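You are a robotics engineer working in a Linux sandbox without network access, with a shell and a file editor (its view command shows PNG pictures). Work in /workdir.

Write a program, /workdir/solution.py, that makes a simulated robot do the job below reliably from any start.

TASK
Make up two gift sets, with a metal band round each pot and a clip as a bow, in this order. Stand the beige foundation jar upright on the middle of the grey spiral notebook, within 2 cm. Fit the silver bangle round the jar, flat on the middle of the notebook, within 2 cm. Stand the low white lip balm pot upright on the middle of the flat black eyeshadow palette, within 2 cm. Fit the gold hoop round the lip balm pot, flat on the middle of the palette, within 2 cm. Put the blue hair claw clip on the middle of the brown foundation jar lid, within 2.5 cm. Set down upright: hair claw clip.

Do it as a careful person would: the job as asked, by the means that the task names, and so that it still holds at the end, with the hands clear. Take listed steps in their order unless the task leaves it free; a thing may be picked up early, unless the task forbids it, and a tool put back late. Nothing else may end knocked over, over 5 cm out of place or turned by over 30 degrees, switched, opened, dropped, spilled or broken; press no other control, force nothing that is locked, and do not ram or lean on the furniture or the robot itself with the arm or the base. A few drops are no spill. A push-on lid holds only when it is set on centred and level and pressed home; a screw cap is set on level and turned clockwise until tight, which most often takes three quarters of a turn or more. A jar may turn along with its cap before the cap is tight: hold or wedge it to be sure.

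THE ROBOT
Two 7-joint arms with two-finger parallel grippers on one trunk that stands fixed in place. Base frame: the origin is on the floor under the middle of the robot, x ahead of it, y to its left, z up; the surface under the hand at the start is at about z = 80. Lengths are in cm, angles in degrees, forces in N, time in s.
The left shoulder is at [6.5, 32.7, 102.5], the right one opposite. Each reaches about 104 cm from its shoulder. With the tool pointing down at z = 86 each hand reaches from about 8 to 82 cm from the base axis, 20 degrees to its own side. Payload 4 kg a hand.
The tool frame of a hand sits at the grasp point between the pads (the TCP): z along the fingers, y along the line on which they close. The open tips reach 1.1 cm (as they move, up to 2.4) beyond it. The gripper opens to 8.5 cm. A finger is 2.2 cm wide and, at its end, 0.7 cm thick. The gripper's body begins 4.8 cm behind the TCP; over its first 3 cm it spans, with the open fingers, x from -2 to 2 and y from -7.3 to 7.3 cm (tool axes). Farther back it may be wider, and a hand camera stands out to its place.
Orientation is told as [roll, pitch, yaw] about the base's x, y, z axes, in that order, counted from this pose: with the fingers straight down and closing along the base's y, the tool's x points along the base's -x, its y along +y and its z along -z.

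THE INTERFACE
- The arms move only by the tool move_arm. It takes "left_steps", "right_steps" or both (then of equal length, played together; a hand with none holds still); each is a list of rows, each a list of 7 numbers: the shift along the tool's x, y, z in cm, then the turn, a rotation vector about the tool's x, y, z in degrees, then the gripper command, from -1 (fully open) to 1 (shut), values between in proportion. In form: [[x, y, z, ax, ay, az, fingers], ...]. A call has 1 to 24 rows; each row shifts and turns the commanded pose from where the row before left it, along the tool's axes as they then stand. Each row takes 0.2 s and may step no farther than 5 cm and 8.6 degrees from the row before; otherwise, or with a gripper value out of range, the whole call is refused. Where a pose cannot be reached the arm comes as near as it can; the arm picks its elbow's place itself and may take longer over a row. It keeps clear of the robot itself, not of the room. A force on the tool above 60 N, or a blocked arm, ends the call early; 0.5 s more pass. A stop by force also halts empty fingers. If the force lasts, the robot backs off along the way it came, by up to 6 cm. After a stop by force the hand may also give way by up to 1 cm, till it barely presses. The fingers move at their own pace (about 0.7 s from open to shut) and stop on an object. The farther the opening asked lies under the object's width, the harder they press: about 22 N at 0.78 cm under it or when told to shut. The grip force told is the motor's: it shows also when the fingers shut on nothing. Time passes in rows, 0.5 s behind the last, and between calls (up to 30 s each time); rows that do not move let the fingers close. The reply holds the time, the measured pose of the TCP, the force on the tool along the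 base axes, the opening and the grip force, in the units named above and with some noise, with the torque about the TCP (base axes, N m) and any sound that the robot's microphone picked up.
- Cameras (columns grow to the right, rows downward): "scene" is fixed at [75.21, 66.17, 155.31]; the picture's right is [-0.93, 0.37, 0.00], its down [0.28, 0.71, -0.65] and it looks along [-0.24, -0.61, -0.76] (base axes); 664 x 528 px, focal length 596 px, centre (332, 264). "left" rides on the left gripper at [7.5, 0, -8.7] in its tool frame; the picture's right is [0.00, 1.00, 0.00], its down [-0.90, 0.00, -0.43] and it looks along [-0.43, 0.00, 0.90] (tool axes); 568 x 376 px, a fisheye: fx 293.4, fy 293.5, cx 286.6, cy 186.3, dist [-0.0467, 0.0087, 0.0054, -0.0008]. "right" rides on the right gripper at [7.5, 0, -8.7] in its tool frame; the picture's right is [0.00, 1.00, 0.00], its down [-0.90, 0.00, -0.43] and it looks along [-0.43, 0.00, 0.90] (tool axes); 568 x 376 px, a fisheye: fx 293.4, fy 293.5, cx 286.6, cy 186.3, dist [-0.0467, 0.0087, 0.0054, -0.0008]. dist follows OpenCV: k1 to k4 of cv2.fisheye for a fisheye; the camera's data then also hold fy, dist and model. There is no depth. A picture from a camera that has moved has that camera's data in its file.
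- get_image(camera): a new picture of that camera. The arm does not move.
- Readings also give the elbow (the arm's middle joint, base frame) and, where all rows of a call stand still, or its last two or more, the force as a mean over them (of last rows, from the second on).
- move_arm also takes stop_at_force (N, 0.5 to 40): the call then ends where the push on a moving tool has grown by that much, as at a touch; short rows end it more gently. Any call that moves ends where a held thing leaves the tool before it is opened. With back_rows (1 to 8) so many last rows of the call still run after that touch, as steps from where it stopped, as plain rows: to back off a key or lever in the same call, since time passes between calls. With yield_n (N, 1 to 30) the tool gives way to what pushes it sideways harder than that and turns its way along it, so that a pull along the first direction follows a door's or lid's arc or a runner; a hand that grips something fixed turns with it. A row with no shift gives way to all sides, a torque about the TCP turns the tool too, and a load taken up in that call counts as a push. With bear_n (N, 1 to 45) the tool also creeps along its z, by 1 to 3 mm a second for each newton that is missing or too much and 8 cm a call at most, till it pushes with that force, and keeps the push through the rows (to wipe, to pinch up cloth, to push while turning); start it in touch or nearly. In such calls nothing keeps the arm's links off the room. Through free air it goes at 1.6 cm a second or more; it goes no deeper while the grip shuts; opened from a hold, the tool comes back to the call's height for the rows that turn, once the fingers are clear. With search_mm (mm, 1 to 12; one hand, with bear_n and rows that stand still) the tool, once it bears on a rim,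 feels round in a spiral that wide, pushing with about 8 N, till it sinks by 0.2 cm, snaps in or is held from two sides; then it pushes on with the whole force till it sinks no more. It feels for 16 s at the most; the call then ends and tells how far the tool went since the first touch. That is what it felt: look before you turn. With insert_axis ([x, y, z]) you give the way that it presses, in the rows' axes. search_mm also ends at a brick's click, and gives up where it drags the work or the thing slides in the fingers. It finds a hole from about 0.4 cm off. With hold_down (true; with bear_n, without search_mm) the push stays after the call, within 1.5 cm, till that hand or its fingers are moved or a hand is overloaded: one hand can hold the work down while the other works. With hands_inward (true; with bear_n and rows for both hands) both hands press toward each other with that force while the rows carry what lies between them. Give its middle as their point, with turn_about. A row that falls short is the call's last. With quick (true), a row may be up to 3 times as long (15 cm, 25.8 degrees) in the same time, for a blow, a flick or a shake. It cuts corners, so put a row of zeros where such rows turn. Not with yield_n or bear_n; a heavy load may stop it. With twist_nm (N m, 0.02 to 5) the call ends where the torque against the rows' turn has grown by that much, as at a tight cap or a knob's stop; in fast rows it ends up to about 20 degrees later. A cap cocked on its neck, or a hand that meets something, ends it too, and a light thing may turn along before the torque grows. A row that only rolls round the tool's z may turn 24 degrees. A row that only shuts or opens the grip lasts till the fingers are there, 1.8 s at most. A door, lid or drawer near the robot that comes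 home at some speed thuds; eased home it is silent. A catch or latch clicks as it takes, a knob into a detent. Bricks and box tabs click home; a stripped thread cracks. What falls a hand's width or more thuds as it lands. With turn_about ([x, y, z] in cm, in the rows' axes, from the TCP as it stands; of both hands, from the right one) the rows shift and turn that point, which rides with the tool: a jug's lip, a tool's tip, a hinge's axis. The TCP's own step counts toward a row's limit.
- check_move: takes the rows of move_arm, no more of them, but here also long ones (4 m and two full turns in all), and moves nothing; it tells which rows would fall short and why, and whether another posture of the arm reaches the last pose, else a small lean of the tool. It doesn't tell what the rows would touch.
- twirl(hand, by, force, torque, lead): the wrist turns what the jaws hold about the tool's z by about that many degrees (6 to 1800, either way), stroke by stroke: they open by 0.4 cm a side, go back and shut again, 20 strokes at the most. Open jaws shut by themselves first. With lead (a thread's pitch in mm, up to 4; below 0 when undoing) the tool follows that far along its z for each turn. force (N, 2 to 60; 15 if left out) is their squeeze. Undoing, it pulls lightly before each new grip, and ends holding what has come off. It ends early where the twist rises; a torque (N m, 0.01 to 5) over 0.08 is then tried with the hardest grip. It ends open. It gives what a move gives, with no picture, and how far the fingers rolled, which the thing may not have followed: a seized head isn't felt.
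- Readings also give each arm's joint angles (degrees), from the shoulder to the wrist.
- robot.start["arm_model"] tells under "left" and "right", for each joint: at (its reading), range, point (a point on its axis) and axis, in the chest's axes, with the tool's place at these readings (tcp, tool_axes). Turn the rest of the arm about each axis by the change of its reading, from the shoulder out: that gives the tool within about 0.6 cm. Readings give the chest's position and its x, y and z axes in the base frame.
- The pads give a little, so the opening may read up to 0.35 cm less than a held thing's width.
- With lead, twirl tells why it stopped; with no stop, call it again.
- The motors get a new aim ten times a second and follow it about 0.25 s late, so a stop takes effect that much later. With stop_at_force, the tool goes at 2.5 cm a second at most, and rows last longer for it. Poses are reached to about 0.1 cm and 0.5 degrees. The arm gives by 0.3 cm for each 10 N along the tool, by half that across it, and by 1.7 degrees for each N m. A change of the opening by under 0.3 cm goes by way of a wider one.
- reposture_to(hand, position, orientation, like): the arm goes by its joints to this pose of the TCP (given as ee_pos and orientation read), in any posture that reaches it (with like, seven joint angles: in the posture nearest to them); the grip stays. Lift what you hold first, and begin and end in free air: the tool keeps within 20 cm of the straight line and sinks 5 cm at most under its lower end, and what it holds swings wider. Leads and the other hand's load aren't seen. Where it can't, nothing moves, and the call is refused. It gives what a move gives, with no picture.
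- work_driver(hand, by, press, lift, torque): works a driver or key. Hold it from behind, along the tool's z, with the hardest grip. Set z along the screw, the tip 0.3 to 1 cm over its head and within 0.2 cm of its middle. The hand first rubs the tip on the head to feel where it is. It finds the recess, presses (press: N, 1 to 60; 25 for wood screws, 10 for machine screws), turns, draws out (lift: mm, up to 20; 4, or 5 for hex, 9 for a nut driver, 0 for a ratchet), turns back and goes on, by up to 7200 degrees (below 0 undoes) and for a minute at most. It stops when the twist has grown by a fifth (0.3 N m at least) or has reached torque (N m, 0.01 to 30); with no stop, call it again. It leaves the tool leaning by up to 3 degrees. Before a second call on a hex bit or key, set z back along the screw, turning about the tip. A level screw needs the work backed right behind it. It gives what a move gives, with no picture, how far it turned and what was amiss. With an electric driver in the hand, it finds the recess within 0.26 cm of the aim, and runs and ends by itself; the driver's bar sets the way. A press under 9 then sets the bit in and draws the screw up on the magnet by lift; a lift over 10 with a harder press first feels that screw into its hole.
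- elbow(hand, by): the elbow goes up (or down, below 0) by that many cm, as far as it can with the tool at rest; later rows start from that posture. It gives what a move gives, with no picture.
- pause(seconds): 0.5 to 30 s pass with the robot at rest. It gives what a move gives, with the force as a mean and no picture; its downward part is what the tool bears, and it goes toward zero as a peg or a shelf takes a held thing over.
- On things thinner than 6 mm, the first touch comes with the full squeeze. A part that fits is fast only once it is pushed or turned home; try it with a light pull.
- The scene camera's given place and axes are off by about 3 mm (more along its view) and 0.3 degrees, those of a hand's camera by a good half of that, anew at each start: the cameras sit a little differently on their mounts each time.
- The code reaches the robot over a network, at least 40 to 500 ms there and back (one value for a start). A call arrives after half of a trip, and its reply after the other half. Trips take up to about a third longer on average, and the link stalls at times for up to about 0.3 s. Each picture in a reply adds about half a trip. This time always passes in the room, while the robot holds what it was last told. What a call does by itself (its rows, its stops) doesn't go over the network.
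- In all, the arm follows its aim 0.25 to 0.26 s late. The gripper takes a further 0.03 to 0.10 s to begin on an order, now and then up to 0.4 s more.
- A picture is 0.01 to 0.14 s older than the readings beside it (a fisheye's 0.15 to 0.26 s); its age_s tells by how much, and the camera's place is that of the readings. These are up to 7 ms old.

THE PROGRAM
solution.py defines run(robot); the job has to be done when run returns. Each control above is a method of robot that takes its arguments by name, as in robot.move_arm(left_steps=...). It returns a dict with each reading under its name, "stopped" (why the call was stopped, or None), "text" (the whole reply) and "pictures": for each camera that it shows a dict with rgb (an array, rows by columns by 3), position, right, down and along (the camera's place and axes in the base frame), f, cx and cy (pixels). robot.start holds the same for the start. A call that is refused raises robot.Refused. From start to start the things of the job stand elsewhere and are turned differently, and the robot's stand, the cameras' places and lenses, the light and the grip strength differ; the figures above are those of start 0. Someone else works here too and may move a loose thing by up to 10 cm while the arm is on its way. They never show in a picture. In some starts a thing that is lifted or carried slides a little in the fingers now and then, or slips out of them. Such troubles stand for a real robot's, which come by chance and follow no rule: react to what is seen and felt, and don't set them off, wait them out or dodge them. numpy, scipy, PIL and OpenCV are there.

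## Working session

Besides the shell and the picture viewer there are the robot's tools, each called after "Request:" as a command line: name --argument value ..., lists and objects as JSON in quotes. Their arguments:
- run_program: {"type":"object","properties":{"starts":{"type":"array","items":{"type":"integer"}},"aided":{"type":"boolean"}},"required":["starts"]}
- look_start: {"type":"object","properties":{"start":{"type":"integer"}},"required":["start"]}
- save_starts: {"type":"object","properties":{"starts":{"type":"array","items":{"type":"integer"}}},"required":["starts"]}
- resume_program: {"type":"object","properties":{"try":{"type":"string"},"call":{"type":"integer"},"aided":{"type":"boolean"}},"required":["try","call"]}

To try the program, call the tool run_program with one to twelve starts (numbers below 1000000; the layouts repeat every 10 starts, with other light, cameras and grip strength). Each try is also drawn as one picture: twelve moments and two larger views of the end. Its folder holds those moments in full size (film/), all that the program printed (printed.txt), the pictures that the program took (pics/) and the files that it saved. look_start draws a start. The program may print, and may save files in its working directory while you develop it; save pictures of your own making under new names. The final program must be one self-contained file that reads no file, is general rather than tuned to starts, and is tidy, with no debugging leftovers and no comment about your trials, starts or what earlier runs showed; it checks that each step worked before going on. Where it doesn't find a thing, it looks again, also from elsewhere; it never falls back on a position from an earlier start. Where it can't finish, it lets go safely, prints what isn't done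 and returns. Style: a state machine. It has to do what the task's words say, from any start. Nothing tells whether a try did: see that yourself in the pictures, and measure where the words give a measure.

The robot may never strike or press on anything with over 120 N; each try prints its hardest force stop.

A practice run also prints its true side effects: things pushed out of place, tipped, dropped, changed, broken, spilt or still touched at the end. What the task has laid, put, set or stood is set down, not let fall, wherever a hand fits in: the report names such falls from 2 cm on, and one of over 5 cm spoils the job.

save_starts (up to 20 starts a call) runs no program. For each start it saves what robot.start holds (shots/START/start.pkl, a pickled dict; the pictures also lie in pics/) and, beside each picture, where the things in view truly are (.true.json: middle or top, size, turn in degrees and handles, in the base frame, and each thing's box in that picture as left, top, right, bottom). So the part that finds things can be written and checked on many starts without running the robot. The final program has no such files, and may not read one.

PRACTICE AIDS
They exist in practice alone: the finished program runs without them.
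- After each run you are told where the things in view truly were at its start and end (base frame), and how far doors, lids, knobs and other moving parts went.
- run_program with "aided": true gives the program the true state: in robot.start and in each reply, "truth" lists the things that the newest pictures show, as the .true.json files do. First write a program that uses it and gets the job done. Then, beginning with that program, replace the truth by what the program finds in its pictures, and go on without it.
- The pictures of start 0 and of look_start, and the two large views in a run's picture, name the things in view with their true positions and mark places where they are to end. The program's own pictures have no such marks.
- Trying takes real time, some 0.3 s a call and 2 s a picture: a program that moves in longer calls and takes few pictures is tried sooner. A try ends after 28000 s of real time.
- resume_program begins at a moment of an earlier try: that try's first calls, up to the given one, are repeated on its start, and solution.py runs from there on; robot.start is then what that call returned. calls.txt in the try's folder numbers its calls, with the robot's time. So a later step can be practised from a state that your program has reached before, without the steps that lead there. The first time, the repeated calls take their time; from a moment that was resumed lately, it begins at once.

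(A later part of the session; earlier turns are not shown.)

```bash
cd /workdir/dev; cat src/c_world.py
```

```text
# ---------------------------------------------------------------------------- the table

CELL = 0.4
GRID = lattice(np.array([65.0, 15.0, TABLE]), (50, 60), CELL)
UNKNOWN = TABLE + 45
CLEARANCE = 1.0
MARGINS = np.array([0.0, 0.4, 0.8, 1.2, 2.0])
MARGIN_WEIGHTS = np.array([1.0, 0.4, 0.15, 0.06, 0.02])
# How far the camera stands back from what it looks at, and the hand's tilt for that.
OUTLOOKS = ((-11, 0), (-4, 0), (2, 15), (3, 30), (3, 40), (8, 30), (8, 40), (14, 40))

# first, last: the stances of the hand; end: where the band comes to lie.
Haul = namedtuple('Haul', 'first last end cost')


def cell(points):
    index = np.round((points[..., :2] - GRID[0, 0, :2]) / CELL).astype(np.int32)
    return tuple(np.clip(index[..., k], 0, GRID.shape[k] - 1) for k in (0, 1))


def widened(heights, margin):
    reach = round(margin / CELL)
    disc = np.hypot(*np.mgrid[-reach:reach + 1, -reach:reach + 1]) <= reach + 0.3
    return cv2.dilate(heights, disc.astype(np.uint8))


class Table:
    """The table top as a rectangle; `heading` points from its front edge to its back."""

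    def __init__(self, views):
        bare = np.any([view.sample(view.bare_table(strict=True), GRID) > 0.9 for view in views], 0)
        labels, patches = ndimage.label(widened(bare.astype(np.uint8), 4))
        if not patches:
            raise Setback('no table is in sight')
        points = GRID[bare & (labels == 1 + np.argmax(np.bincount(labels[bare])[1:]))]

        def front_length(heading):
            depth = (points - SHOULDER) @ toward(heading)
            front = np.percentile(depth, 0.2)
            return np.sum(depth < front + 1) * (front > 15)

        self.heading = max(np.arange(-90, 90, 0.5), key=front_length)
        self.axes = np.array([toward(self.heading + 90), toward(self.heading)])
        self.low, self.high = np.percentile(points @ self.axes.T, (0.1, 99.9), 0)

    def point(self, along, back):
        """The point so far from the right end and so far behind the front edge."""
        return (self.low + (along, back)) @ self.axes + TABLE * UP

    def inset(self, points):
        """How far points lie inside the edges."""
        spots = points @ self.axes.T
        return np.minimum(spots - self.low, self.high - spots).min(-1)

    def open_air(self, points):
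        """Whether points lie on the robot's side of the table or close beside its ends."""
        back = points @ self.axes[1]
        inset = self.inset(points)
        return (back < self.low[1] + 1) | ((inset < 1) & (inset > -8) & (back < self.high[1] - 4))


class World:
    """What is known: the table, how high its clutter may stand, and where the things are."""

    def __init__(self, table):
        self.table = table
        self.clutter = np.where(table.open_air(GRID), TABLE, UNKNOWN).astype(np.float32)
        self.places, self.glimpses = {}, {}

    def carve(self, view):
        """Lowers the clutter wherever the view sees past it to the bare table."""
        cells = np.argwhere((self.clutter > TABLE) & (self.table.inset(GRID) > 0))
        levels = np.arange(0, min(36, view.origin[2] - TABLE - 5), 0.5, dtype=np.float32)
        points = GRID[tuple(cells.T)][:, None] + levels[:, None] * UP.astype(np.float32)
        stretch = (view.origin[2] - TABLE) / (view.origin[2] - points[..., 2:])
        hits = view.origin + (points - view.origin) * stretch
        bare = view.bare_table()
        free = np.vstack([view.sample(bare, part) for part in np.array_split(points, 4)]) > 0.5
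        free &= self.table.inset(hits) > 0
        lowest = np.where(free.any(1), TABLE + levels[free.argmax(1)], UNKNOWN)
        self.clutter[tuple(cells.T)] = np.minimum(self.clutter[tuple(cells.T)], lowest)

    def outside(self, thing, points):
        place = self.places[thing]
        return thing.outside(points - place.foot, place.yaw)

    def note(self, thing, place):
        self.places[thing] = place
        self.glimpses.pop(thing, None)
        self.clutter[self.outside(thing, GRID) < thing.looks.rim + 0.7] = TABLE

    def top(self, thing):
        return self.places[thing].foot + thing.height * UP

    def hull(self, thing):
        return self.places[thing].hull(thing)

    def heights(self, without=()):
        """The height of all that stands about, but for the things named."""
        clutter = ndimage.grey_opening(self.clutter, 3)
        heights = np.where(clutter > TABLE + 1, clutter + 0.5, clutter)
        tall = widened(np.where(clutter > TABLE + 12, clutter + 3, TABLE).astype(np.float32), 0.8)
        heights = np.maximum(heights, tall)
        for thing in set(self.places) - set(without):
            covered = self.outside(thing, GRID) < thing.looks.rim + 0.05
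            heights[covered] = np.maximum(heights[covered], self.hull(thing)[:, 2].max())
        return heights.astype(np.float32)

    def crowding(self, without=()):
        """A cost function for points that reach into things or into the margins round them."""
        heights = self.heights(without)
        layers = np.dstack([widened(heights, margin) for margin in MARGINS])

        def cost(points):
            depth = np.clip(layers[cell(points)] - points[:, 2:] - 0.1, 0, 1)
            return np.sqrt(depth.sum(0)) @ MARGIN_WEIGHTS

        return cost

    # -- finding

    def seats(self, thing):
        """The heights at which a thing may stand, each with a test for where it may."""
        others = [other for other in self.places if other is not thing]

        def on_table(points):
            free = (self.table.inset(points) > 0) & (apart(points, SHOULDER) < FARTHEST)
            for other in others:
                if other.form != 'band' or thing not in (JAR, CLIP):
                    free &= self.outside(other, points) > 0
            return free

        yield TABLE, on_table
        for other in others:
            if thing.form != 'mat' and (other.form == 'mat' or (other, thing) == (JAR, CLIP)):
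                yield self.top(other)[2], lambda points, seat=other: self.outside(seat, points) < 0

    def solids_before(self, thing):
        """The hulls of the solid things that may hide this one."""
        top = self.top(thing)[2] if thing in self.places else TABLE + thing.height
        return [self.hull(other) for other in self.places
                if other is not thing and other.form in ('pot', 'clip')
                and self.top(other)[2] > top and (other, thing) != (JAR, CLIP)]

    def unhidden(self, thing, views):
        solids = self.solids_before(thing)
        return [view.without(solids) for view in views]

    def search(self, thing, views, centre, half):
        """Notes the best sighting of a thing round centre, if it is good enough."""
        views = self.unhidden(thing, views)
        best = max((locate(thing, views, at_height(centre, z), half, allowed)
                    for z, allowed in self.seats(thing)), key=lambda place: place.score)
        return self.accept(thing, best, thing.looks.sure)

    def open_spots(self, centre, half):
        """Points of the table round centre that are free of clutter."""
        spots = lattice(centre, half, 0.5).reshape(-1, 3)
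        return spots[(self.table.inset(spots) > 0) & (self.clutter[cell(spots)] < TABLE + 2)]

    def leaning_poses(self, thing, spots, z):
        """The poses in which a round thing at one of the spots leans from height z on something."""
        heights = self.heights([thing])
        near, within = widened(heights, 0.8), -widened(-heights, 0.4)
        seat = widened((abs(heights - z) < 0.3).astype(np.uint8), 1.2) > 0
        for slope in np.arange(10, min(bearing(np.array([thing.height, thing.radius])), 75), 9):
            for heading in np.arange(0, 360, 10 / sin(slope)):
                lean = sin(slope) * toward(heading)[:2]
                rim = rims(thing, np.array([[0, 0, *lean]]), z, 0.2, 16)[0]
                rim = rim[np.argsort(rim[:, 2])]
                cells = cell(spots[:, None] + rim)
                rests = (seat[cells][:, 0] & (near[cells] > rim[:, 2] - 0.6)[:, 8:].any(1)
                         & (within[cells] < rim[:, 2] + 0.4).all(1))
                yield from ((*spot[:2], *lean) for spot in spots[rests])

    def search_band(self, band, views, centre, half):
        """Like search, for a band that may also have come to lean on something."""
        spots, solids = self.open_spots(centre, half), self.solids_before(band)
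        places = []
        for z, allowed in self.seats(band):
            poses = [(*spot[:2], 0, 0) for spot in spots[allowed(spots)]]
            poses += self.leaning_poses(band, spots, z)
            places.append(fit_rim(band, views, solids, poses, z))
        pot = next(step.host for step in STEPS if step.thing is band)
        if pot in self.places:
            # A band that is round its pot has slid down and lies flat.
            x, y, z = foot = self.places[pot].foot
            places = [place for place in places if not place.leans or apart(place.foot, foot) > 1.3]
            places.append(fit_rim(band, views, solids, [(x, y, 0, 0)], z))
        best = max(places, key=lambda place: place.score * (0.93 if place.leans else 1))
        return self.accept(band, best, 0.42 if len(views) < 4 else 0.36)

    def search_astride(self, pot, views, centre, half):
        """Like search, for a pot that leans because it stands astride the edge of a mat."""
        spots = self.open_spots(centre, half)
        poses = [pose for mat in self.places if mat.form == 'mat' for pose in
                 self.leaning_poses(pot, spots[abs(self.outside(mat, spots)) < pot.radius], TABLE)]
        place = fit_rim(pot, views, self.solids_before(pot), poses, TABLE)
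        return place.up[2] > cos(38) and self.accept(pot, place, 0.3)

    def confirm(self, thing, views):
        """Notes the exact place of a thing, if it still is about where it was."""
        last, views = self.places[thing], self.unhidden(thing, views)
        place = locate(thing, views, last.foot, 1.2, yaw=last.yaw, up=last.up)
        if thing.form == 'mat':
            # A mat that has been shifted along an edge still half fits its old place.
            shifted = locate(thing, views, last.foot, 11, lambda feet: self.table.inset(feet) > 1)
            if shifted.score > max(1.3 * place.score, thing.looks.sure):
                place = shifted
        if place.score < min(thing.looks.sure, last.score):
            # A faint sighting tells that the thing is there, but not exactly where.
            return place.score >= 0.7 * thing.looks.sure
        return self.accept(thing, place, 0.7 * thing.looks.sure)

    def confirm_neighbours(self, thing, views):
        """Confirms the things near one, but for the clip, which must be seen from above."""
        for other in list(self.places):
            close = self.outside(other, self.places[thing].foot) < 8
            if close and other not in (thing, CLIP) and (other, thing) != (JAR, CLIP):
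                self.confirm(other, views)

    def accept(self, thing, place, least):
        """Notes a sighting that is good enough, and remembers the best one that nearly is."""
        if place.score >= least:
            self.note(thing, place)
        elif place.score > max(0.8 * least, self.glimpses.get(thing, Place(None)).score):
            self.glimpses[thing] = place
        return place.score >= least

    def track(self, thing, views, lost=False):
        """Finds a thing where it was or, given views from three sides, near there."""
        if not lost and self.confirm(thing, views):
            return True
        searches = {'band': [self.search_band], 'pot': [self.search, self.search_astride]}
        return len(views) > 2 and any(search(thing, views, self.places[thing].foot, 14)
                                      for search in searches.get(thing.form, [self.search]))

    def in_place(self, step):
        if not all(thing in self.places for thing in (step.thing, step.host, step.seat)):
            return False
        foot, middle = self.places[step.thing].foot, self.top(step.seat)
        return (abs(foot[2] - middle[2]) < 0.1 and apart(foot, middle) < step.within
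                and apart(foot, self.top(step.host)) < step.within)

    # -- planning

    def viewpoint(self, point, height, opening, heading, used):
        """A free stance from which the camera looks down on a point, away from the used places."""
        crowding, heights, hand = self.crowding(), self.heights(), hand_points(opening)
        ahead = bearing(point - SHOULDER)

        def cost(stance):
            camera = stance.placed(CAMERA)
            sight = np.linspace(at_height(point, point[2] + 7), camera, 30)
            x, _, z = (point - camera) @ stance.axes
            return (5 * crowding(stance.moved(-2 * UP).placed(hand))
                    + stance.strain() + stance.unease()
                    + 3 * np.any(heights[cell(sight)] > sight[:, 2])
                    + ramp(x / z, -0.1, 0.15) + 0.04 * abs(apart(camera, point) - 3)
                    + 0.006 * abs(stance.heading - heading)
                    + sum(2 * ramp(apart(camera, other), 20, 3) for other in used))

        stances = []
        for facing, (back, tilt), aside in itertools.product(ahead + np.arange(-75, 76, 15),
                                                             OUTLOOKS, (0, -13, 13)):
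            camera = point + height * UP - back * toward(facing) + aside * toward(facing + 90)
            stances.append(Stance.bringing(CAMERA, camera, facing, tilt))
        return min(stances, key=cost)

    def grasp(self, thing, goal, failed):
        """The best stance in which to grip a thing and take it to goal, and its cost.

        failed: the headings at which the grip has come to nothing.
        """
        place = self.places[thing]
        crowding, hand = self.crowding([thing]), hand_points(thing.grip.opening)
        ahead = bearing(place.foot - SHOULDER)

        def cost(stance):
            return (crowding(stance.placed(hand)) + stance.strain() + stance.moved(4 * UP).strain()
                    + 0.003 * abs(stance.heading - ahead)
                    + sum(ramp(abs(stance.heading - heading), 30, 0) for heading in failed))

        offers = leaning_grasps(thing, place) if place.leans else level_grasps(thing, place, goal)
        return min(((stance, price + cost(stance)) for stance, price in offers),
                   key=lambda offer: offer[1])

    def haul(self, band):
        """The best way to slide a band out of a nook with the fingertips set into it."""
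        foot, crowding = self.places[band].foot, self.crowding([band])
        shut, opened = hand_points(NARROW), hand_points(band.grip.opening)
        tips, slack = np.array([-0.5, 0, tip_depth(NARROW)]), band.radius - band.height - 1.3
        offers = []
        for direction, length in itertools.product(range(0, 360, 30), (4, 8)):
            way = np.linspace(0, length, 5)[1:, None] * toward(direction)
            end = foot + way[-1]
            price = (0.1 * length + 20 * ramp(self.table.inset(end), band.radius + 2, band.radius)
                     + sum(crowding(foot + shift + band.hull(0)) for shift in way))
            for turn, tilt in itertools.product(range(-60, 61, 15), (0, 15, 30, 40)):
                heading = bearing(foot - SHOULDER) + turn
                first = Stance.bringing(tips, foot + 0.6 * sin(tilt) * UP, heading, tilt)
                middle, last = (first.moved(way[k] + slack * toward(direction)) for k in (1, -1))
                cost = (price + crowding(grasp_stance(band, end, heading, tilt).placed(opened)) / 2
                        + sum(crowding(pose.placed(shut)) + pose.strain()
                              for pose in (first, middle, last)))
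                offers.append(Haul(first, last, end, cost))
        return min(offers, key=lambda offer: offer.cost)

    def setting(self, hold, foot, entry, heading, without):
        """The best stance in which to set the held thing's foot down at a point.

        entry: how far back and how far up the hand stands before.
        """
        crowding, hand = self.crowding(without), hand_points(hold.thing.grip.opening)
        ahead = bearing(foot - SHOULDER)

        def cost(stance):
            return (0.003 * abs(stance.heading - heading)
                    + sum(crowding(pose.placed(hand)) + pose.strain()
                          for pose in (stance, stance.backed(*entry))))

        return min((Stance.bringing(hold.foot, foot, ahead + turn, hold.tilt)
                    for turn in range(-120, 121, 5)), key=cost)

    def free_spot(self, thing, near):
        """A roomy point of the table or of a mat, close to near."""
        heights = self.heights([thing])
        levels = [TABLE] + [self.top(other)[2] for other in self.places if other.form == 'mat']
        flats = ((abs(heights - z) < 0.05) & (self.table.inset(GRID) > 0) for z in levels)
        room = sum(map(ndimage.distance_transform_edt, flats)) * CELL - thing.radius
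        cost = (apart(GRID, near) + 100 * ramp(room, 2.5, 0)
                + 5 * np.maximum(apart(GRID, SHOULDER) - 68, 0))
        best = np.unravel_index(cost.argmin(), cost.shape)
        return at_height(GRID[best], heights[best]).astype(float)

    def route(self, start, goal, hand, load=None):
        """Stances from above start to above goal, over the low things and round the tall ones.

        hand, load: points on them, in the tool frame. A load is kept just above the table, and
        taken round things rather than over them, so that it could not fall far.
        """
        heights, body, laden = self.heights(), hand, load is not None
        tall = heights > TABLE + 20
        layers = np.dstack([widened(np.where(kind, heights, TABLE), margin)
                            for kind in (~tall, tall) for margin in (0.4, 2.0)])
        ends = np.column_stack(cell(np.array([start.position, goal.position])))
        if laden:
            # Where the hand and its load are now there is room for them, margins or not.
            offsets, lows = underside(np.vstack([hand, load]) @ start.axes.T)
            filled = (*(ends[0] + offsets).T, 0)
            layers[filled] = np.clip(start.position[2] + lows, TABLE, layers[filled])
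            body = np.vstack([hand, *np.linspace(load, load.mean(0), 4)])
        low = np.maximum(ends.min(0) - 36, 0)
        low += (ends[0] - low) % 2
        window = tuple(slice(a, b, 2) for a, b in zip(low, ends.max(0) + 37))
        spots, inset = GRID[window], self.table.inset(GRID[window])
        ground = -widened(np.where(heights < TABLE + 2, TABLE - heights, 0), 1.6)[window]
        turns = int(np.ceil(np.abs(np.subtract(goal[1:], start[1:])).max() / 8))
        attitudes = np.linspace(start[1:], goal[1:], turns + 1)
        spare = np.outer(np.arange(1, 4 if laden else 1), (np.copysign(8, goal[1] - start[1]), 0))
        attitudes = np.vstack([attitudes[0] - spare[::-1], attitudes, attitudes[-1] + spare])
        gone, left = (apart(spots, end.position) + CELL for end in (start, goal))
        glide = (left * start.position[2] + gone * goal.position[2]) / (left + gone)
        levels, prices, grazes = [], [], []
        for heading, tilt in attitudes:
            narrow, wide, tall_narrow, tall_wide = lowest_levels(
                layers, window, body @ Stance(None, heading, tilt).axes.T)
            if laden:
                # A step gets more room than flat ground, for a load that sinks in the fingers.
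                climb = narrow - narrow.min()
                level = narrow + CLEARANCE + np.minimum(climb, 0.5)
                fall = np.maximum(climb - ground, 0)
                price = (fall * (2 + 3 * ramp(inset, 4, 1)) + 0.15 * (wide - narrow)
                         + 3 * ramp(inset, 6, 0) + 30 * ramp(inset, 0.3, -1.2))
            else:
                level = np.maximum(np.minimum(wide, narrow + 3) + CLEARANCE, glide)
                price = 0.2 * np.maximum(wide - glide, 0)
            strain = Stance(np.dstack([spots[..., :2], level]), heading, tilt).strain()
            levels.append(level)
            grazes.append(tall_narrow > level)
            prices.append(1 + price + strain + 10 * (tall_wide > level) + 300 * grazes[-1])
        levels, (first, last) = np.array(levels), (ends - low) // 2
        nodes = cheapest_path(np.array(prices), levels, (len(spare), *first),
                              (len(spare) + turns, *last))
        if np.array(grazes)[tuple(nodes[3:-3].T)].any():
            raise Setback('there is no free way for the hand')
        way = [start] + [Stance(spots[i, j], *attitudes[k]) for k, i, j in nodes[1:-1]] + [goal]
        along = ndimage.maximum_filter1d(levels[tuple(nodes.T)], 3, mode='nearest')
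        if laden:
            along = ndimage.grey_closing(along, 7, mode='nearest')
        else:
            along = np.minimum(np.maximum.accumulate(along), along + 1.5)
        way = [stance._replace(position=at_height(stance.position, z))
               for stance, z in zip(way, np.append(along, along[-1]))]
        return way[:-1:2] + way[-1:]


def grasp_stance(thing, foot, heading, tilt):
    """The stance in which the open fingers stand ready to shut on a thing that is level."""
    grip, tip = thing.grip, tip_depth(thing.width)
    if thing.form == 'band':
        # Only the lower corners of tilted fingertips reach down to the wire.
        middle = np.clip(0.08 * cos(tilt) / max(sin(tilt), 0.01), 0.3, 1.1) - 1.1
        stance = Stance.bringing(np.array([middle, 0, tip]), foot, heading, tilt)
        tip = tip_depth(grip.opening)
    else:
        stance = Stance.bringing(np.array([0, 0, tip - grip.depth]), foot, heading, tilt)
    z = foot[2] + grip.gap + tip * cos(tilt) + 1.1 * sin(tilt)
    return stance._replace(position=at_height(stance.position, z))


def level_grasps(thing, place, goal):
    """Stances for gripping a thing, each with a price for how badly it suits the way to goal."""
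    # A band is gripped across two flats of its twelve-sided wire, a clip across its jaws.
    first, every = {'band': (place.yaw + 15, 30), 'clip': (place.yaw, 180)}.get(thing.form, (0, 5))
    ahead = bearing(place.foot - SHOULDER)
    for rank, tilt in enumerate(thing.grip.tilts):
        price = 0.1 * rank + min(grasp_stance(thing, goal, bearing(goal - SHOULDER) + turn, tilt)
                                 .moved(2 * UP).strain() for turn in range(-60, 61, 30))
        for heading in ahead + (first - ahead) % every + np.arange(-180, 180, every):
            yield grasp_stance(thing, place.foot, heading, tilt), price


def leaning_grasps(thing, place):
    """Stances for gripping a leaning thing at its sides, each with a price."""
    grip = thing.grip
    tip, ground = tip_depth(grip.opening), place.hull(thing)[:, 2].min()
    middle = place.foot + (grip.gap + grip.depth) * place.up
    # A band can also be gripped lower down, away from what it leans on.
    shifts = (0.0, 0.5, 1.0, 1.5) if thing.form == 'band' else (0.0,)
    for heading in bearing(place.foot - SHOULDER) + np.arange(-180, 180, 5):
        askew = abs(place.up @ toward(heading + 90))
        if askew > 0.15:
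            continue
        for tilt, shift in itertools.product(range(-20, 61, 10), shifts):
            stance = Stance.bringing(np.array([0, 0, tip - 1]), middle + shift * place.downhill,
                                     heading, tilt)
            lowest = ground + tip * cos(tilt) + 1.1 * sin(abs(tilt))
            yield (stance.moved(max(lowest - stance.position[2], 0) * UP),
                   3 * askew + 0.4 * shift + 0.015 * abs(tilt - 5)
                   + 0.02 * max(abs(tilt - place.pitch(heading) - 15) - 30, 0))


def underside(points):
    """The cells that points cover, as offsets, and the height of the lowest point in each."""
    points = points[np.argsort(points[:, 2])]
    offsets, lowest = np.unique(np.round(points[:, :2] / CELL).astype(int), axis=0,
                                return_index=True)
    return offsets, points[lowest, 2].astype(np.float32)


def lowest_levels(layers, window, points):
    """For each layer of heights, how low points, given from a cell of the window, may come."""
    offsets, lows = underside(points)
    border = abs(offsets).max()
    padded = np.pad(layers, ((border, border), (border, border), (0, 0)), mode='edge')
    levels = np.zeros_like(layers[window])
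    for (i, j), z in zip(offsets + border, lows):
        shifted = padded[i:i + layers.shape[0], j:j + layers.shape[1]]
        np.maximum(levels, shifted[window] - z, out=levels)
    return np.moveaxis(levels, -1, 0)


def cheapest_path(prices, levels, first, last):
    """The indices of the cheapest way through a lattice of (attitude, x, y) nodes."""
    index = np.arange(prices.size).reshape(prices.shape)
    edges = []
    for move in itertools.product((-1, 0, 1), repeat=3):
        here, there = (tuple(slice(max(0, sign * m), n + min(0, sign * m))
                             for m, n in zip(move, prices.shape)) for sign in (-1, 1))
        cost = (np.linalg.norm(move) * (prices[here] + prices[there]) / 2
                + abs(levels[here] - levels[there]))
        edges.append([cost.ravel(), index[here].ravel(), index[there].ravel()])
    costs, sources, targets = map(np.concatenate, zip(*edges))
    graph = sparse.csr_matrix((costs, (sources, targets)), (index.size, index.size))
    _, before = sparse.csgraph.dijkstra(graph, indices=index[first], return_predecessors=True)
    nodes = [index[last]]
    while nodes[-1] != index[first]:
        nodes.append(before[nodes[-1]])
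    return np.column_stack(np.unravel_index(nodes[::-1], prices.shape))
```

```bash
cd /workdir/dev; sed -n 1,300p src/d_job.py
```

```text
# ---------------------------------------------------------------------------- the arm

FINGERS_DOWN = np.diag([-1.0, 1.0, -1.0])
HOME = Stance(np.array([42.0, 30.0, 108.0]), 0.0, 35.0)
FIRST_HEADINGS = (0.0, -30.0, 30.0)
ROOMY = Stance(np.array([52.0, 30.0, 105.0]), 0.0, 0.0)
EASY_JOINTS = [0, 10, 0, 90, 0, 60, 0]
RIGHT_REST = np.array([28.0, -28.0, 108.0])
HOVER = 2.0

# foot: the thing's foot in the tool frame; tilt: of the hand when the thing is level;
# yaw: the thing's, from the hand's heading; width: the fingers' opening on it;
# sag: how far it may have slid down.
Hold = namedtuple('Hold', 'thing foot tilt yaw width sag', defaults=[0.0])


class Setback(Exception):
    """Something did not go as planned."""


class OutOfReach(Setback):
    """The arm has come to the end of a joint's range."""


class Arm:
    """One arm: turns poses into rows and keeps the newest readings."""

    def __init__(self, robot, side):
        self.robot, self.side = robot, side
        self.readings = robot.start
        self.opening = WIDEST
        self.aim = self.pose

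    def read(self, name):
        return self.readings[f'{self.side}_{name}']

    @property
    def pose(self):
        turn = Rotation.from_euler('xyz', self.read('orientation'), degrees=True)
        return np.array(self.read('ee_pos')), turn.as_matrix() @ FINGERS_DOWN

    @property
    def stance(self):
        position, axes = self.pose
        heading = bearing(np.cross(UP, axes[:, 1]))
        return Stance(position, heading, np.degrees(np.arctan2(axes[2, 0], -axes[2, 2])))

    def row(self, shift=(0, 0, 0), turn=(0, 0, 0)):
        return [float(value) for value in (*shift, *turn, 1 - 2 * self.opening / WIDEST)]

    def send(self, rows, aim, **options):
        """Plays rows that end at the pose aim; returns why they were stopped, if they were."""
        self.readings = self.robot.move_arm(**{f'{self.side}_steps': rows}, **options)
        stopped, (position, axes) = self.readings['stopped'], self.pose
        short = np.linalg.norm(position - aim[0]) > 1.2 or (axes * aim[1]).sum(0).min() < cos(5)
        self.aim = self.pose if stopped or short else aim
        if short and not stopped:
            raise OutOfReach('the arm falls short of its goal')
        return stopped

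    def play(self, poses, pace, **options):
        """Goes through (position, axes) poses by at most pace cm a row."""
        rows, aims, (here, current) = [], [], self.aim
        for position, axes in poses:
            shift = position - here
            turn = Rotation.from_matrix(current.T @ axes).as_rotvec(degrees=True)
            count = int(np.ceil(max(np.linalg.norm(shift) / pace, np.linalg.norm(turn) / 8.2, 1)))
            for _ in range(count):
                rows.append(self.row(current.T @ shift / count, turn / count))
                here = here + shift / count
                current = current @ Rotation.from_rotvec(turn / count, degrees=True).as_matrix()
                aims.append((here, current))
        for first in range(0, len(rows), 24):
            stopped = self.send(rows[first:first + 24], aims[first:first + 24][-1], **options)
            if stopped:
                return stopped
        return None

    def go(self, *stances, pace=3.5):
        """Goes through stances in free air."""
        stopped = self.play([(stance.position, stance.axes) for stance in stances], pace)
        if stopped:
            raise Setback(stopped)

    def go_exactly(self, stance):
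        self.go(stance, pace=1.0)
        if np.linalg.norm(self.stance.position - stance.position) > 0.6:
            raise OutOfReach('the arm falls short of its goal')

    def rise(self, by):
        self.go(self.stance.moved(by * UP), pace=1.2)

    def lower(self, z, pace):
        """Goes straight down to a height; tells whether a touch ended that sooner."""
        stopped = self.play([(at_height(self.aim[0], z), self.aim[1])], pace, stop_at_force=3)
        if stopped and 'left the tool' in stopped:
            raise Setback(stopped)
        return bool(stopped)

    def set_fingers(self, opening):
        if opening != self.opening:
            self.opening = opening
            self.send([self.row()], self.aim)

    def swing_to(self, stance):
        """Goes to a stance by the joints, so as to be there in an easy posture."""
        angles = Rotation.from_matrix(stance.axes @ FINGERS_DOWN).as_euler('xyz', degrees=True)
        self.readings = self.robot.reposture_to(hand=self.side, position=stance.position.tolist(),
                                                orientation=angles.tolist(), like=EASY_JOINTS)
        self.aim = self.pose

    def keep_elbow_up(self):
        if abs(self.read('joint angles')[2]) > 25:
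            with suppress(self.robot.Refused):
                self.readings = self.robot.elbow(hand=self.side, by=30)

    @property
    def twisted(self):
        """Whether the shoulder or the wrist has flipped over, or a joint is near its end."""
        angles = self.read('joint angles')
        return angles[5] < -10 or any(np.abs(angles) > (150, 115, 90, 142, 150, 110, 155))

    def settle(self):
        self.readings = self.robot.pause(seconds=0.5)

    @property
    def holding(self):
        return self.read('grasp_force') > 1.5 or self.read('width') > self.opening + 0.4

    def picture(self, cast=None):
        """A picture of the hand's camera; the hand rests first, since pictures come late."""
        self.settle()
        picture = self.robot.get_image(camera=self.side)['pictures'][self.side]
        return View(picture, self.stance, self.read('width'), cast)


# ---------------------------------------------------------------------------- the job

class State(Enum):
    PREPARE = auto()
    SURVEY = auto()
    CHOOSE = auto()
    FIND = auto()
    APPROACH = auto()
    SLIDE_OUT = auto()
    GRIP = auto()
    CARRY = auto()
    AIM = auto()
    PUT = auto()
    CHECK = auto()
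    RECOVER = auto()
    LAY_DOWN = auto()
    LEAVE = auto()
    END = auto()


class Job:
    """The state machine. Each state is the method of its name and returns the next state."""

    MOST_TRIES = 8
    MOST_SETBACKS = 25

    def __init__(self, robot):
        self.robot = robot
        self.arm, self.other_arm = Arm(robot, 'left'), Arm(robot, 'right')
        self.camera_offset, self.colour_cast = np.zeros(3), None
        self.table = self.world = self.step = self.stance = self.hold = self.haul = None
        self.views, self.failed_headings = [], []
        self.tries = Counter()
        self.finished, self.missing, self.fallen = set(), set(), set()
        self.setbacks = self.repeats = 0

    def run(self):
        state = State.PREPARE
        while state is not State.END:
            try:
                state = getattr(self, state.name.lower())()
            except (Setback, self.robot.Refused) as setback:
                print(f'Setback in {state.name}: {setback}')
                self.setbacks += 1
                if state is State.LEAVE:
                    break
                state, most = ((State.RECOVER, self.MOST_SETBACKS) if self.world
                               else (State.PREPARE, len(FIRST_HEADINGS)))
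                if self.setbacks >= most:
                    state = State.LEAVE
        for step in STEPS:
            if step not in self.finished:
                print(f'Not done: {step.words}.')
        if self.finished == set(STEPS):
            print('Both gift sets are made up.')

    def in_place(self, step):
        return (step.thing not in self.fallen and not self.missing & {step.thing, step.host}
                and self.world.in_place(step))

    def repeat(self, state, complaint):
        """Goes back to a state, though not for ever."""
        self.repeats += 1
        if self.repeats > 4:
            raise Setback(complaint)
        return state

    # -- moving and looking

    def travel(self, goal):
        """Takes the empty hand to a stance; a twisted arm is first unwound where it has room."""
        if self.arm.twisted:
            try:
                self.follow_route(ROOMY)
            except OutOfReach:
                self.arm.rise(ROOMY.position[2] - self.arm.stance.position[2])
            self.arm.swing_to(ROOMY)
        self.follow_route(goal)

    def follow_route(self, goal):
        """Takes the hand, and what it holds, to a stance by a free way."""
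        start = self.arm.stance
        load = (self.load_hull() - start.position) @ start.axes if self.hold else None
        way = self.world.route(start, goal, hand_points(self.arm.read('width')), load)
        climbing = 1.2 if self.hold else 2.0
        if way[0].position[2] > start.position[2] + 0.5:
            self.arm.go(way[0], pace=climbing)
            self.check_hold()
        if self.hold:
            self.carry_along(way)
            self.arm.go(goal, pace=climbing)
        elif way[-1].position[2] > goal.position[2] + 0.5:
            self.arm.go(*way)
            self.arm.go(goal, pace=climbing)
        else:
            self.arm.go(*way[:-1], goal)
        self.check_hold()
        self.arm.keep_elbow_up()

    def carry_along(self, way):
        """Follows a way but comes down only by feel, since the load may have slid unnoticed."""
        leg, level = [], self.arm.stance.position[2]
        for stance in way:
            z = stance.position[2]
            level = max(level, z)
            leg.append(stance.moved((level - z) * UP))
            if stance is way[-1] or level > z + 0.5:
                self.arm.go(*leg, pace=2.3)
                self.check_hold()
                if stance is not way[-1] and self.arm.lower(z, 0.5):
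                    raise Setback(f'the {self.hold.thing.name} hangs low in the fingers')
                leg, level = [], z

    def look(self):
        view = self.arm.picture(self.colour_cast)
        view.correct(self.camera_offset)
        return view

    def glance(self, point, earlier=(), height=24):
        """Looks down on a point from a place that the earlier views did not have."""
        self.travel(self.world.viewpoint(point, height, self.arm.opening, self.arm.stance.heading,
                                         [view.origin for view in earlier]))
        view = self.look()
        self.world.carve(view)
        return view

    def sweep_stances(self):
        """Stances along the table's front edge, as far as the arm reaches, from left to right."""
        stances = []
        for along in np.arange(13, (self.table.high - self.table.low)[0] + 13, 12):
            position = self.table.point(along, -2) + 23 * UP
            stance = min((Stance(position, self.table.heading + 5, tilt) for tilt in (35, 30, 42)),
                         key=Stance.strain)
            if stance.strain() < 2:
                stances.append(stance)
        return stances[::-1]

    def look_over_back(self):
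        depth = (self.table.high - self.table.low)[1]
        return [self.glance(self.table.point(along, 0.7 * depth), height=30) for along in (16, 32)]

    def search_table(self, things, views):
        """Looks for things all over the part of the table that the views cover."""
        centre = np.mean([view.origin for view in views], 0) + 12 * toward(self.table.heading)
        for thing in things:
            if self.world.search(thing, views, centre, 42):
                self.missing.discard(thing)
            else:
                self.missing.add(thing)

    def seek(self, thing):
        """Finds a thing afresh: from up to five sides where it last was, then everywhere."""
        self.views = []
        while thing in self.world.places and len(self.views) < 5:
            self.views.append(self.glance(self.world.places[thing].foot, self.views))
            if len(self.views) == 3:
                self.world.confirm_neighbours(thing, self.views)
            if self.world.track(thing, self.views, lost=thing in self.missing):
                self.missing.discard(thing)
                return
        self.views = []
        for stance in self.sweep_stances():
```

```bash
cd /workdir/dev; sed -n 300,600p src/d_job.py
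```

```text
        for stance in self.sweep_stances():
            self.travel(stance.moved(-2 * (self.tries[self.step] % 3) * UP))
            self.views.append(self.look())
        self.views += self.look_over_back()
        self.search_table([thing], self.views)
        if thing in self.missing and thing in self.world.glimpses:
            self.world.note(thing, self.world.glimpses[thing])
            self.missing.discard(thing)
        if thing in self.missing:
            self.tries[self.step] += 2
            raise Setback(f'the {thing.name} is not to be seen')

    def read_clasp(self, views):
        """Takes the direction of its clasp as the yaw of the step's thing, if that is a band."""
        thing = self.step.thing
        place = self.world.places[thing]
        if thing.form == 'band' and not place.leans:
            self.world.note(thing, place._replace(yaw=clasp_direction(thing, views, place.foot)))

    # -- holding

    def load_place(self):
        stance = self.arm.stance
        up = -stance._replace(tilt=stance.tilt - self.hold.tilt).axes[:, 2]
        return Place(stance.placed(self.hold.foot), stance.heading + self.hold.yaw, up=up)

    def load_hull(self):
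        hull = self.load_place().hull(self.hold.thing)
        return np.vstack([hull, hull - self.hold.sag * UP])

    def check_hold(self):
        if not self.hold:
            return
        thing, width = self.hold.thing, self.arm.read('width')
        if not self.arm.holding:
            raise Setback(f'the {thing.name} has slipped out')
        if abs(width - self.hold.width) > 0.4:
            self.hold = self.hold._replace(width=width)
            raise Setback(f'the {thing.name} has slid in the fingers')

    def measure_band(self, view):
        """Corrects the hold by how the view shows the band to lie in the fingers."""
        stance, foot = self.arm.stance, self.load_place().foot
        sightings = {}
        for pitch in range(-30, 31, 10):
            plane = Stance(None, stance.heading, pitch).axes.T * [[1], [-1], [-1]]
            sightings[pitch] = best_match(self.hold.thing, [view], foot, 0.9, 0.05, [0], axes=plane)
        pitch = max(sightings, key=lambda angle: sightings[angle].score * (1 - abs(angle) / 80))
        if sightings[pitch].score < 0.15:
            raise Setback(f'the {self.hold.thing.name} lies askew in the fingers')
        foot = stance.axes.T @ (sightings[pitch].foot - stance.position)
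        self.hold = self.hold._replace(foot=foot, tilt=self.hold.tilt - pitch)

    def target(self):
        """Where the foot of the step's thing belongs."""
        return at_height(self.world.top(self.step.host), self.world.top(self.step.seat)[2])

    def set_down(self, stance):
        """Lowers the load onto its seat and lets go; False if the seat is not felt as expected."""
        thing, z = self.hold.thing, stance.position[2]
        if thing.form == 'band':
            if self.arm.lower(z + 0.9, 0.5):
                return False
            # A band is let go just above its seat, since the fingertips reach as deep as it does.
            self.arm.lower(z + 0.2, 0.25)
        elif not self.arm.lower(z - 2, 0.25):
            return False
        self.check_hold()
        place = self.load_place()
        self.arm.set_fingers(thing.grip.opening)
        seat = stance.placed(self.hold.foot)[2]
        self.world.note(thing, Place(at_height(place.foot, seat), place.yaw))
        self.fallen.discard(thing)
        self.hold = None
        self.arm.rise(3)
        return True

    # -- states

    def prepare(self):
        with suppress(OutOfReach):
            self.other_arm.play([(RIGHT_REST, self.other_arm.aim[1])], 4.0)
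        self.arm.swing_to(HOME._replace(heading=FIRST_HEADINGS[self.setbacks]))
        self.views = [self.arm.picture()]
        self.table = Table(self.views)
        return State.SURVEY

    def survey(self):
        for stance in self.sweep_stances():
            self.arm.go(stance)
            self.views.append(self.arm.picture())
        self.camera_offset = camera_offset(self.views)
        self.colour_cast = np.median([view.cast for view in self.views], 0)
        for view in self.views:
            view.correct(self.camera_offset)
        self.table = Table(self.views)
        self.world = World(self.table)
        for view in self.views:
            self.world.carve(view)
        self.search_table([NOTEBOOK, PALETTE], self.views)
        self.views += self.look_over_back()
        self.table = self.world.table = Table(self.views)
        for view in self.views[-2:]:
            self.world.carve(view)
        self.search_table([thing for thing in THINGS if thing not in self.world.places], self.views)
        return State.CHOOSE

    def choose(self):
        self.finished = {step for step in self.finished if self.in_place(step)}
        for step in STEPS:
            ready = all(other in self.finished for other in STEPS if other.thing is step.host)
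            if ready and step not in self.finished and self.tries[step] < self.MOST_TRIES:
                self.step, self.repeats = step, 0
                self.tries[step] += 1
                return State.FIND
        return State.LEAVE

    def find(self):
        thing, host = self.step.thing, self.step.host
        if host in self.missing or host not in self.world.places:
            self.seek(host)
            return State.CHOOSE
        self.arm.set_fingers(thing.grip.opening)
        self.seek(thing)
        self.read_clasp(self.views[-1:])
        return State.CHECK if self.in_place(self.step) else State.APPROACH

    def approach(self):
        thing = self.step.thing
        stance, cost = self.world.grasp(thing, self.world.top(self.step.host), self.failed_headings)
        before = self.world.places[thing]
        if cost > 7 and thing.form == 'band' and not before.leans:
            self.haul = self.world.haul(thing)
            if self.haul.cost < min(cost - 3, 15):
                return State.SLIDE_OUT
        if cost > 12:
            raise Setback(f'the hand has no room to grip the {thing.name}')
        self.travel(stance.moved(max(3, thing.height - thing.grip.gap + 1.5) * UP))
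        if before.leans:
            self.stance = stance
            return State.GRIP
        if thing.height > 3 and self.arm.lower(stance.position[2] + 3, 0.5):
            raise Setback(f'the fingers met something above the {thing.name}')
        view = self.look()
        if not self.world.confirm(thing, [view]):
            raise Setback(f'the {thing.name} is no longer where it was')
        if apart(self.world.places[thing].foot, before.foot) > 0.6:
            self.views = [view]
            self.read_clasp(self.views)
            return self.repeat(State.APPROACH, f'the {thing.name} does not stay in its place')
        self.read_clasp([self.views[-1], view])
        place = self.world.places[thing]
        turn = (place.yaw - before.yaw + 15) % 30 - 15
        heading = stance.heading + (turn if thing.form == 'band' else turn / 2)
        self.stance = grasp_stance(thing, place.foot, heading, stance.tilt)
        return State.GRIP

    def slide_out(self):
        band = self.step.thing
        first, last, end, _ = self.haul
        self.arm.set_fingers(NARROW)
        self.travel(first.moved(2 * UP))
        self.arm.lower(first.position[2] - 0.5, 0.25)
        z = self.arm.stance.position[2]
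        if z > first.position[2] + 0.5:
            raise Setback(f'the fingers met something above the {band.name}')
        stopped = self.arm.play([(at_height(last.position, z), last.axes)], 0.5, stop_at_force=8)
        self.world.places[band] = Place(end)
        if stopped:
            raise Setback(stopped)
        self.arm.rise(4)
        return State.CHOOSE

    def grip(self):
        thing, z = self.step.thing, self.stance.position[2]
        place, band = self.world.places[thing], thing.form == 'band'
        self.failed_headings.append(self.stance.heading)
        self.arm.go_exactly(self.stance.moved((1.5 if band else 3) * UP))
        self.arm.lower(z - 0.5 if band else z, 0.5)
        if self.arm.stance.position[2] > z + (0.4 if place.leans else 0.6):
            complaint = f'the fingers met something beside the {thing.name}'
            if not (band and place.leans):
                raise Setback(complaint)
            self.arm.rise(1)
            self.stance = self.stance.moved(0.5 * place.downhill)
            return self.repeat(State.GRIP, complaint)
        self.arm.set_fingers(thing.width - (1.5 if band else 1.0))
        width, stance = self.arm.read('width'), self.arm.stance
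        if not self.arm.holding or abs(width - thing.width) > (0.9 if place.leans else 0.5):
            raise Setback(f'the fingers missed the {thing.name}')
        if band and not place.leans and width > thing.width - 0.11 and self.repeats < 2:
            # The fingers sit on two corners of the wire, where it can twist out.
            self.arm.set_fingers(thing.grip.opening)
            self.arm.rise(1.5)
            self.stance = grasp_stance(thing, place.foot, stance.heading + 12, self.stance.tilt)
            return self.repeat(State.GRIP, f'the {thing.name} offers no sound grip')
        foot = stance.axes.T @ (place.foot - stance.position) * [1, 0, 1]
        tilt = self.stance.tilt - place.pitch(stance.heading)
        self.hold = Hold(thing, foot, tilt, place.yaw - stance.heading, width)
        self.repeats, self.failed_headings = 0, []
        del self.world.places[thing]
        return State.LAY_DOWN if place.leans else State.CARRY

    def carry(self):
        thing, host, foot = self.step.thing, self.step.host, self.target()
        # A clip would hide its host from the camera, so the hand first stops short of it.
        entry = (5.5 if thing.form == 'clip' else 0, self.world.top(host)[2] - foot[2] + HOVER)
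        self.stance = self.world.setting(self.hold, foot, entry, self.arm.stance.heading, [host])
        self.follow_route(self.stance.backed(*entry))
        return State.AIM

    def aim(self):
        thing, host, before = self.step.thing, self.step.host, self.target()
        view = self.look()
        self.check_hold()
        if thing.form == 'band':
            self.measure_band(view)
        else:
            view = view.without([self.load_hull()])
        if not self.world.confirm(host, [view]) and host.form == 'pot':
            self.missing.add(host)
            raise Setback(f'the {host.name} is no longer where it was')
        if apart(self.target(), before) > 1 or self.hold.tilt != self.stance.tilt:
            return self.repeat(State.CARRY, f'the {thing.name} cannot be lined up')
        return State.PUT

    def put(self):
        thing, foot = self.step.thing, self.target()
        stance = Stance.bringing(self.hold.foot, foot, self.stance.heading, self.hold.tilt)
        above = stance.moved((self.world.top(self.step.host)[2] - foot[2] + HOVER) * UP)
        self.arm.go_exactly(above)
        self.check_hold()
        if self.set_down(stance):
            return State.CHECK
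        self.arm.go(above, pace=1.0)
        return self.repeat(State.CARRY, f'the {thing.name} does not go into its place')

    def check(self):
        thing, host, seat = self.step[:3]
        self.seek(thing)
        # The clip hides the lid that it stands on; the bangle tells if the jar has been pushed.
        for other in (BANGLE, NOTEBOOK) if thing is CLIP else {host, seat}:
            if other in self.world.places:
                self.world.track(other, self.views)
        if self.in_place(self.step):
            self.finished.add(self.step)
        return State.CHOOSE

    def recover(self):
        self.arm.settle()
        self.arm.aim = self.arm.pose
        if self.hold and self.arm.holding:
            sag = self.hold.sag + (0.3 if self.hold.thing.form == 'band' else 2.5)
            self.hold = self.hold._replace(sag=min(sag, 4.0))
            return State.LAY_DOWN
        if self.hold:
            self.world.places[self.hold.thing] = Place(at_height(self.load_place().foot, TABLE))
            self.fallen.add(self.hold.thing)
            self.hold = None
        elif self.arm.holding:
            self.arm.set_fingers(self.step.thing.grip.opening)
        if self.step and self.step not in self.finished:
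            self.missing.add(self.step.thing)
        with suppress(Setback):
            self.arm.rise(np.clip(TABLE + 12 - self.arm.stance.position[2], 0, 8))
        return State.CHOOSE

    def lay_down(self):
        thing, level = self.hold.thing, self.hold._replace(tilt=np.clip(self.hold.tilt, -10, 45))
        foot = self.world.free_spot(thing, self.load_place().foot)
        foot += thing.radius * sin(abs(level.tilt - self.hold.tilt)) * UP
        entry = (0, HOVER + self.hold.sag)
        stance = self.world.setting(level, foot, entry, self.arm.stance.heading, [])
        self.follow_route(stance.backed(*entry))
        if not self.set_down(stance) and not self.set_down(self.arm.stance):
            raise Setback(f'the {thing.name} cannot be laid down')
        self.missing.add(thing)
        return State.CHOOSE

    def leave(self):
        if self.hold and self.arm.holding:
            with suppress(Setback):
                self.arm.lower(TABLE, 0.4)
            self.arm.set_fingers(self.hold.thing.grip.opening)
        self.hold = None
        if self.world:
            self.follow_route(HOME)
        return State.END


def run(robot):
    Job(robot).run()
```

```bash
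cd /workdir/dev; cat src/z_tail.py; cat t28.py; cat tr.sh; ls /workdir /workdir/tries 2>/dev/null | tail -40
```

```text
# ======================= development tracing (not part of the final program)
import json as _json, time as _time, builtins as _b, traceback as _tb
_LOG = []; _T = {}; _S = {'state': '', 'job': None}
def _tr(*a):
    open('trace.txt', 'a').write(' '.join(str(x) for x in a) + '\n')
def print(*a):
    t = ' '.join(str(x) for x in a); _tr('!!', t)
    j = _S['job']; _b.print('[%s %.0fs] ' % (j.step.thing.name.split()[-1] if j and j.step else '', j.arm.readings['t'] if j else 0) + t[:130])
def _r(x, n=2): return np.round(np.asarray(x, float), n).tolist()
def _wrap(cls, name, after):
    f = getattr(cls, name)
    def g(self, *a, **k):
        try: out = f(self, *a, **k)
        except OutOfReach:
            if name == 'send': after(self, 'SHORT', *a, **k)
            raise
        after(self, out, *a, **k); return out
    setattr(cls, name, g)
def _sent(s, out, rows, aim, **k):
    st = s.stance; txt = [l for l in s.readings['text'].split('\n') if 'sound' in l or 'heard' in l or 'short' in l]
    _tr('  mv', len(rows), k or '', 't', s.readings['t'], _r(st.position), 'h%.0f t%.0f' % st[1:], 'err', _r(st.position - s.aim[0]), 'q', np.round(s.read('joint angles')).astype(int).tolist(), 'F', s.read('force'), 'w', s.read('width'), s.read('grasp_force'), (out or '')[:100], txt or '')
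_wrap(Arm, 'send', _sent)
_wrap(Arm, 'swing_to', lambda s, out, st: _tr('  swing', np.round(s.read('joint angles')).astype(int).tolist()))
def _true(th):
    t = _T.get({'hoop': 'hoop earring', 'spiral notebook': 'notebook cover'}.get(th.name, th.name))
    if not t: return None, None
    c = np.array(t['centre'])
    if th is CLIP: c[:2] += 0.6 * toward(t['yaw'] + 90)[:2]
    return c, t
def _acc(s, out, th, place, least):
    c, t = _true(th)
    _tr('  see', th.name, 'OK' if out else 'no', '%.2f' % place.score, _r(place.foot), 'yaw %.0f lean %.0f' % (place.yaw, np.degrees(np.arccos(place.up[2]))), '' if c is None else 'err %s tilt %s yaw %s z %s' % (_r((place.foot - c)[:2]), t.get('tilt'), t.get('yaw'), t.get('foot_top_z')))
_wrap(World, 'accept', _acc)
_wrap(World, 'grasp', lambda s, out, th, goal, f: _tr('  grasp', th.name, _r(out[0].position), 'h%.0f t%.0f' % out[0][1:], 'cost %.2f' % out[1], 'yaw %.0f' % s.places[th].yaw))
_wrap(Job, 'measure_band', lambda s, out, v: _tr('  band', _r(s.hold.foot), 'tilt', s.hold.tilt, 'true', (lambda c, t: '' if c is None else (_r(s.arm.stance.axes.T @ (c - s.hold.thing.height / 2 * UP - s.arm.stance.position)), t['tilt']))(*_true(s.hold.thing))))
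def _state(name):
    f = getattr(Job, name)
    def g(self):
        _S['state'] = name; _S['job'] = self; t = _time.process_time()
        _tr('==', name.upper(), self.step.thing.name if self.step else '', 't', self.arm.readings['t'], 'cpu %.0f' % t)
        return f(self)
    setattr(Job, name, g)
for _s in State:
    if _s is not State.END: _state(_s.name.lower())
class _Robot:
    def __init__(s, r): s._r = r
    def __getattr__(s, n): return getattr(s._r, n)
    def get_image(s, camera):
        out = s._r.get_image(camera=camera); j = _S['job']; seen = out.get('truth', [])
        for t in seen:
            if t['name'] == 'hair claw clip' and t['size'][0] < 4: continue
            _T[t['name']] = t
        p, R = j.arm.pose; h = j.hold
        _LOG.append(dict(tag=_S['state'] + (' ' + j.step.thing.name if j.step else ''), cam=camera, seen=seen, truth=dict(_T), p=p.tolist(), R=R.tolist(), w=j.arm.read('width'), off=_r(j.camera_offset, 3),
                         places={k.name: [_r(v.foot), float(v.yaw)] for k, v in j.world.places.items()} if j.world else {}, hold=h and [h.thing.name, _r(h.foot), float(h.tilt), float(h.yaw)]))
        _json.dump(_LOG, open('log.json', 'w')); _tr('  pic', len(_LOG) - 1)
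        return out
def run(robot):
    job = Job(_Robot(robot))
    try: job.run()
    finally:
        if job.world: np.save('heights.npy', job.world.heights().astype(np.float16))
        _tr('END', job.arm.readings['t'], _time.process_time())
from t27 import *
from multiprocessing import Pool
import os,re
def start_truth(r):
    n=int(r.split('start')[1])%10; L=runlog(glob.glob('/workdir/runs/018_start8%d'%n)[0].split('/')[-1]); return L[7]['truth']
def one(r):
    L=runlog(r); T=start_truth(r); out=[]; done=set(); V=[view_of(L[i]) for i in range(5)]; cast=np.median([v.cast for v in V],0)
    for k,e in enumerate(L):
        w=e['tag'].split(' ',1)
        if w[0] not in('find','approach') or e['tag'] in done: continue
        done.add(e['tag']); th=[t for t in THINGS if t.name==w[1]][0]
        if th is CLIP: continue
        c=at_height(true_xy(T,th),80); v=view_of(e,cast); v.correct(np.array(e['off']))
        res=[]
        for s in (0.94,0.96,0.98,1,1.02,1.04):
            p=locate(th._replace(width=th.width*s),[v],c,0.6); res.append((p.score,s,p))
        sc,s,p=max(res,key=lambda x:x[0]); q=locate(th,[v],c,1.5); h=v.stance.heading
        if sc<0.2: continue
        out.append((r,w[0],th.name,k,sc,s,(p.foot-c)@toward(h),(p.foot-c)@toward(h+90),q.score,apart(q.foot,p.foot),np.linalg.norm(v.origin-c),*e['off']))
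    return out
if __name__=='__main__':
    R=[os.path.basename(d) for p in sys.argv[1:] for d in sorted(glob.glob('/workdir/runs/%s*'%p))]
    A=sum(Pool(2).map(one,R),[]); pickle.dump(A,open('/tmp/t28.pkl','wb')); np.set_printoptions(precision=2,suppress=True,linewidth=150)
    for tag in('find','approach'):
        for th in (JAR,POT,BANGLE,HOOP):
            B=np.array([a[4:] for a in A if a[1]==tag and a[2]==th.name]); print(tag,th.name[-6:],len(B),'score',np.percentile(B[:,0],(0,10,50)),'nominal',np.percentile(B[:,4],(0,10,50)),'size',np.percentile(B[:,1],(10,50,90)),'ahead',np.percentile(B[:,2],(0,10,50,90,100)),'side',np.percentile(B[:,3],(0,50,100)),'off>0.3:',(B[:,5]>0.3).sum())
    for r in R:
        B=[a for a in A if a[0]==r and a[1]=='approach']; print(r,np.array(B[0][-3:]),' '.join('%s %.2f %+.2f %+.2f|'%(a[2][-4:],a[5],a[6],a[7]) for a in B))
#!/bin/bash
# tr.sh RUN T0 T1 : compact trace between robot times
awk -v a=$2 -v b=$3 '{ if (match($0,/ t [0-9.]+/)) t=substr($0,RSTART+3,RLENGTH-3)+0; if (t>=a && t<=b) print }' /workdir/runs/$1/trace.txt | grep -v "CHOOSE" | sed -E 's/ q \[[^]]*\]//; s/ err \[[^]]*\] F/ F/; s/ cpu [0-9]+//; s/\{.stop_at_force.: 3\}/s3/; s/stopped in row ([0-9]+) .left hand.:/STOP\1/' | cut -c1-${4:-135}
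/workdir:
dev
pics
runs
shots
solution.py
start0
v
```

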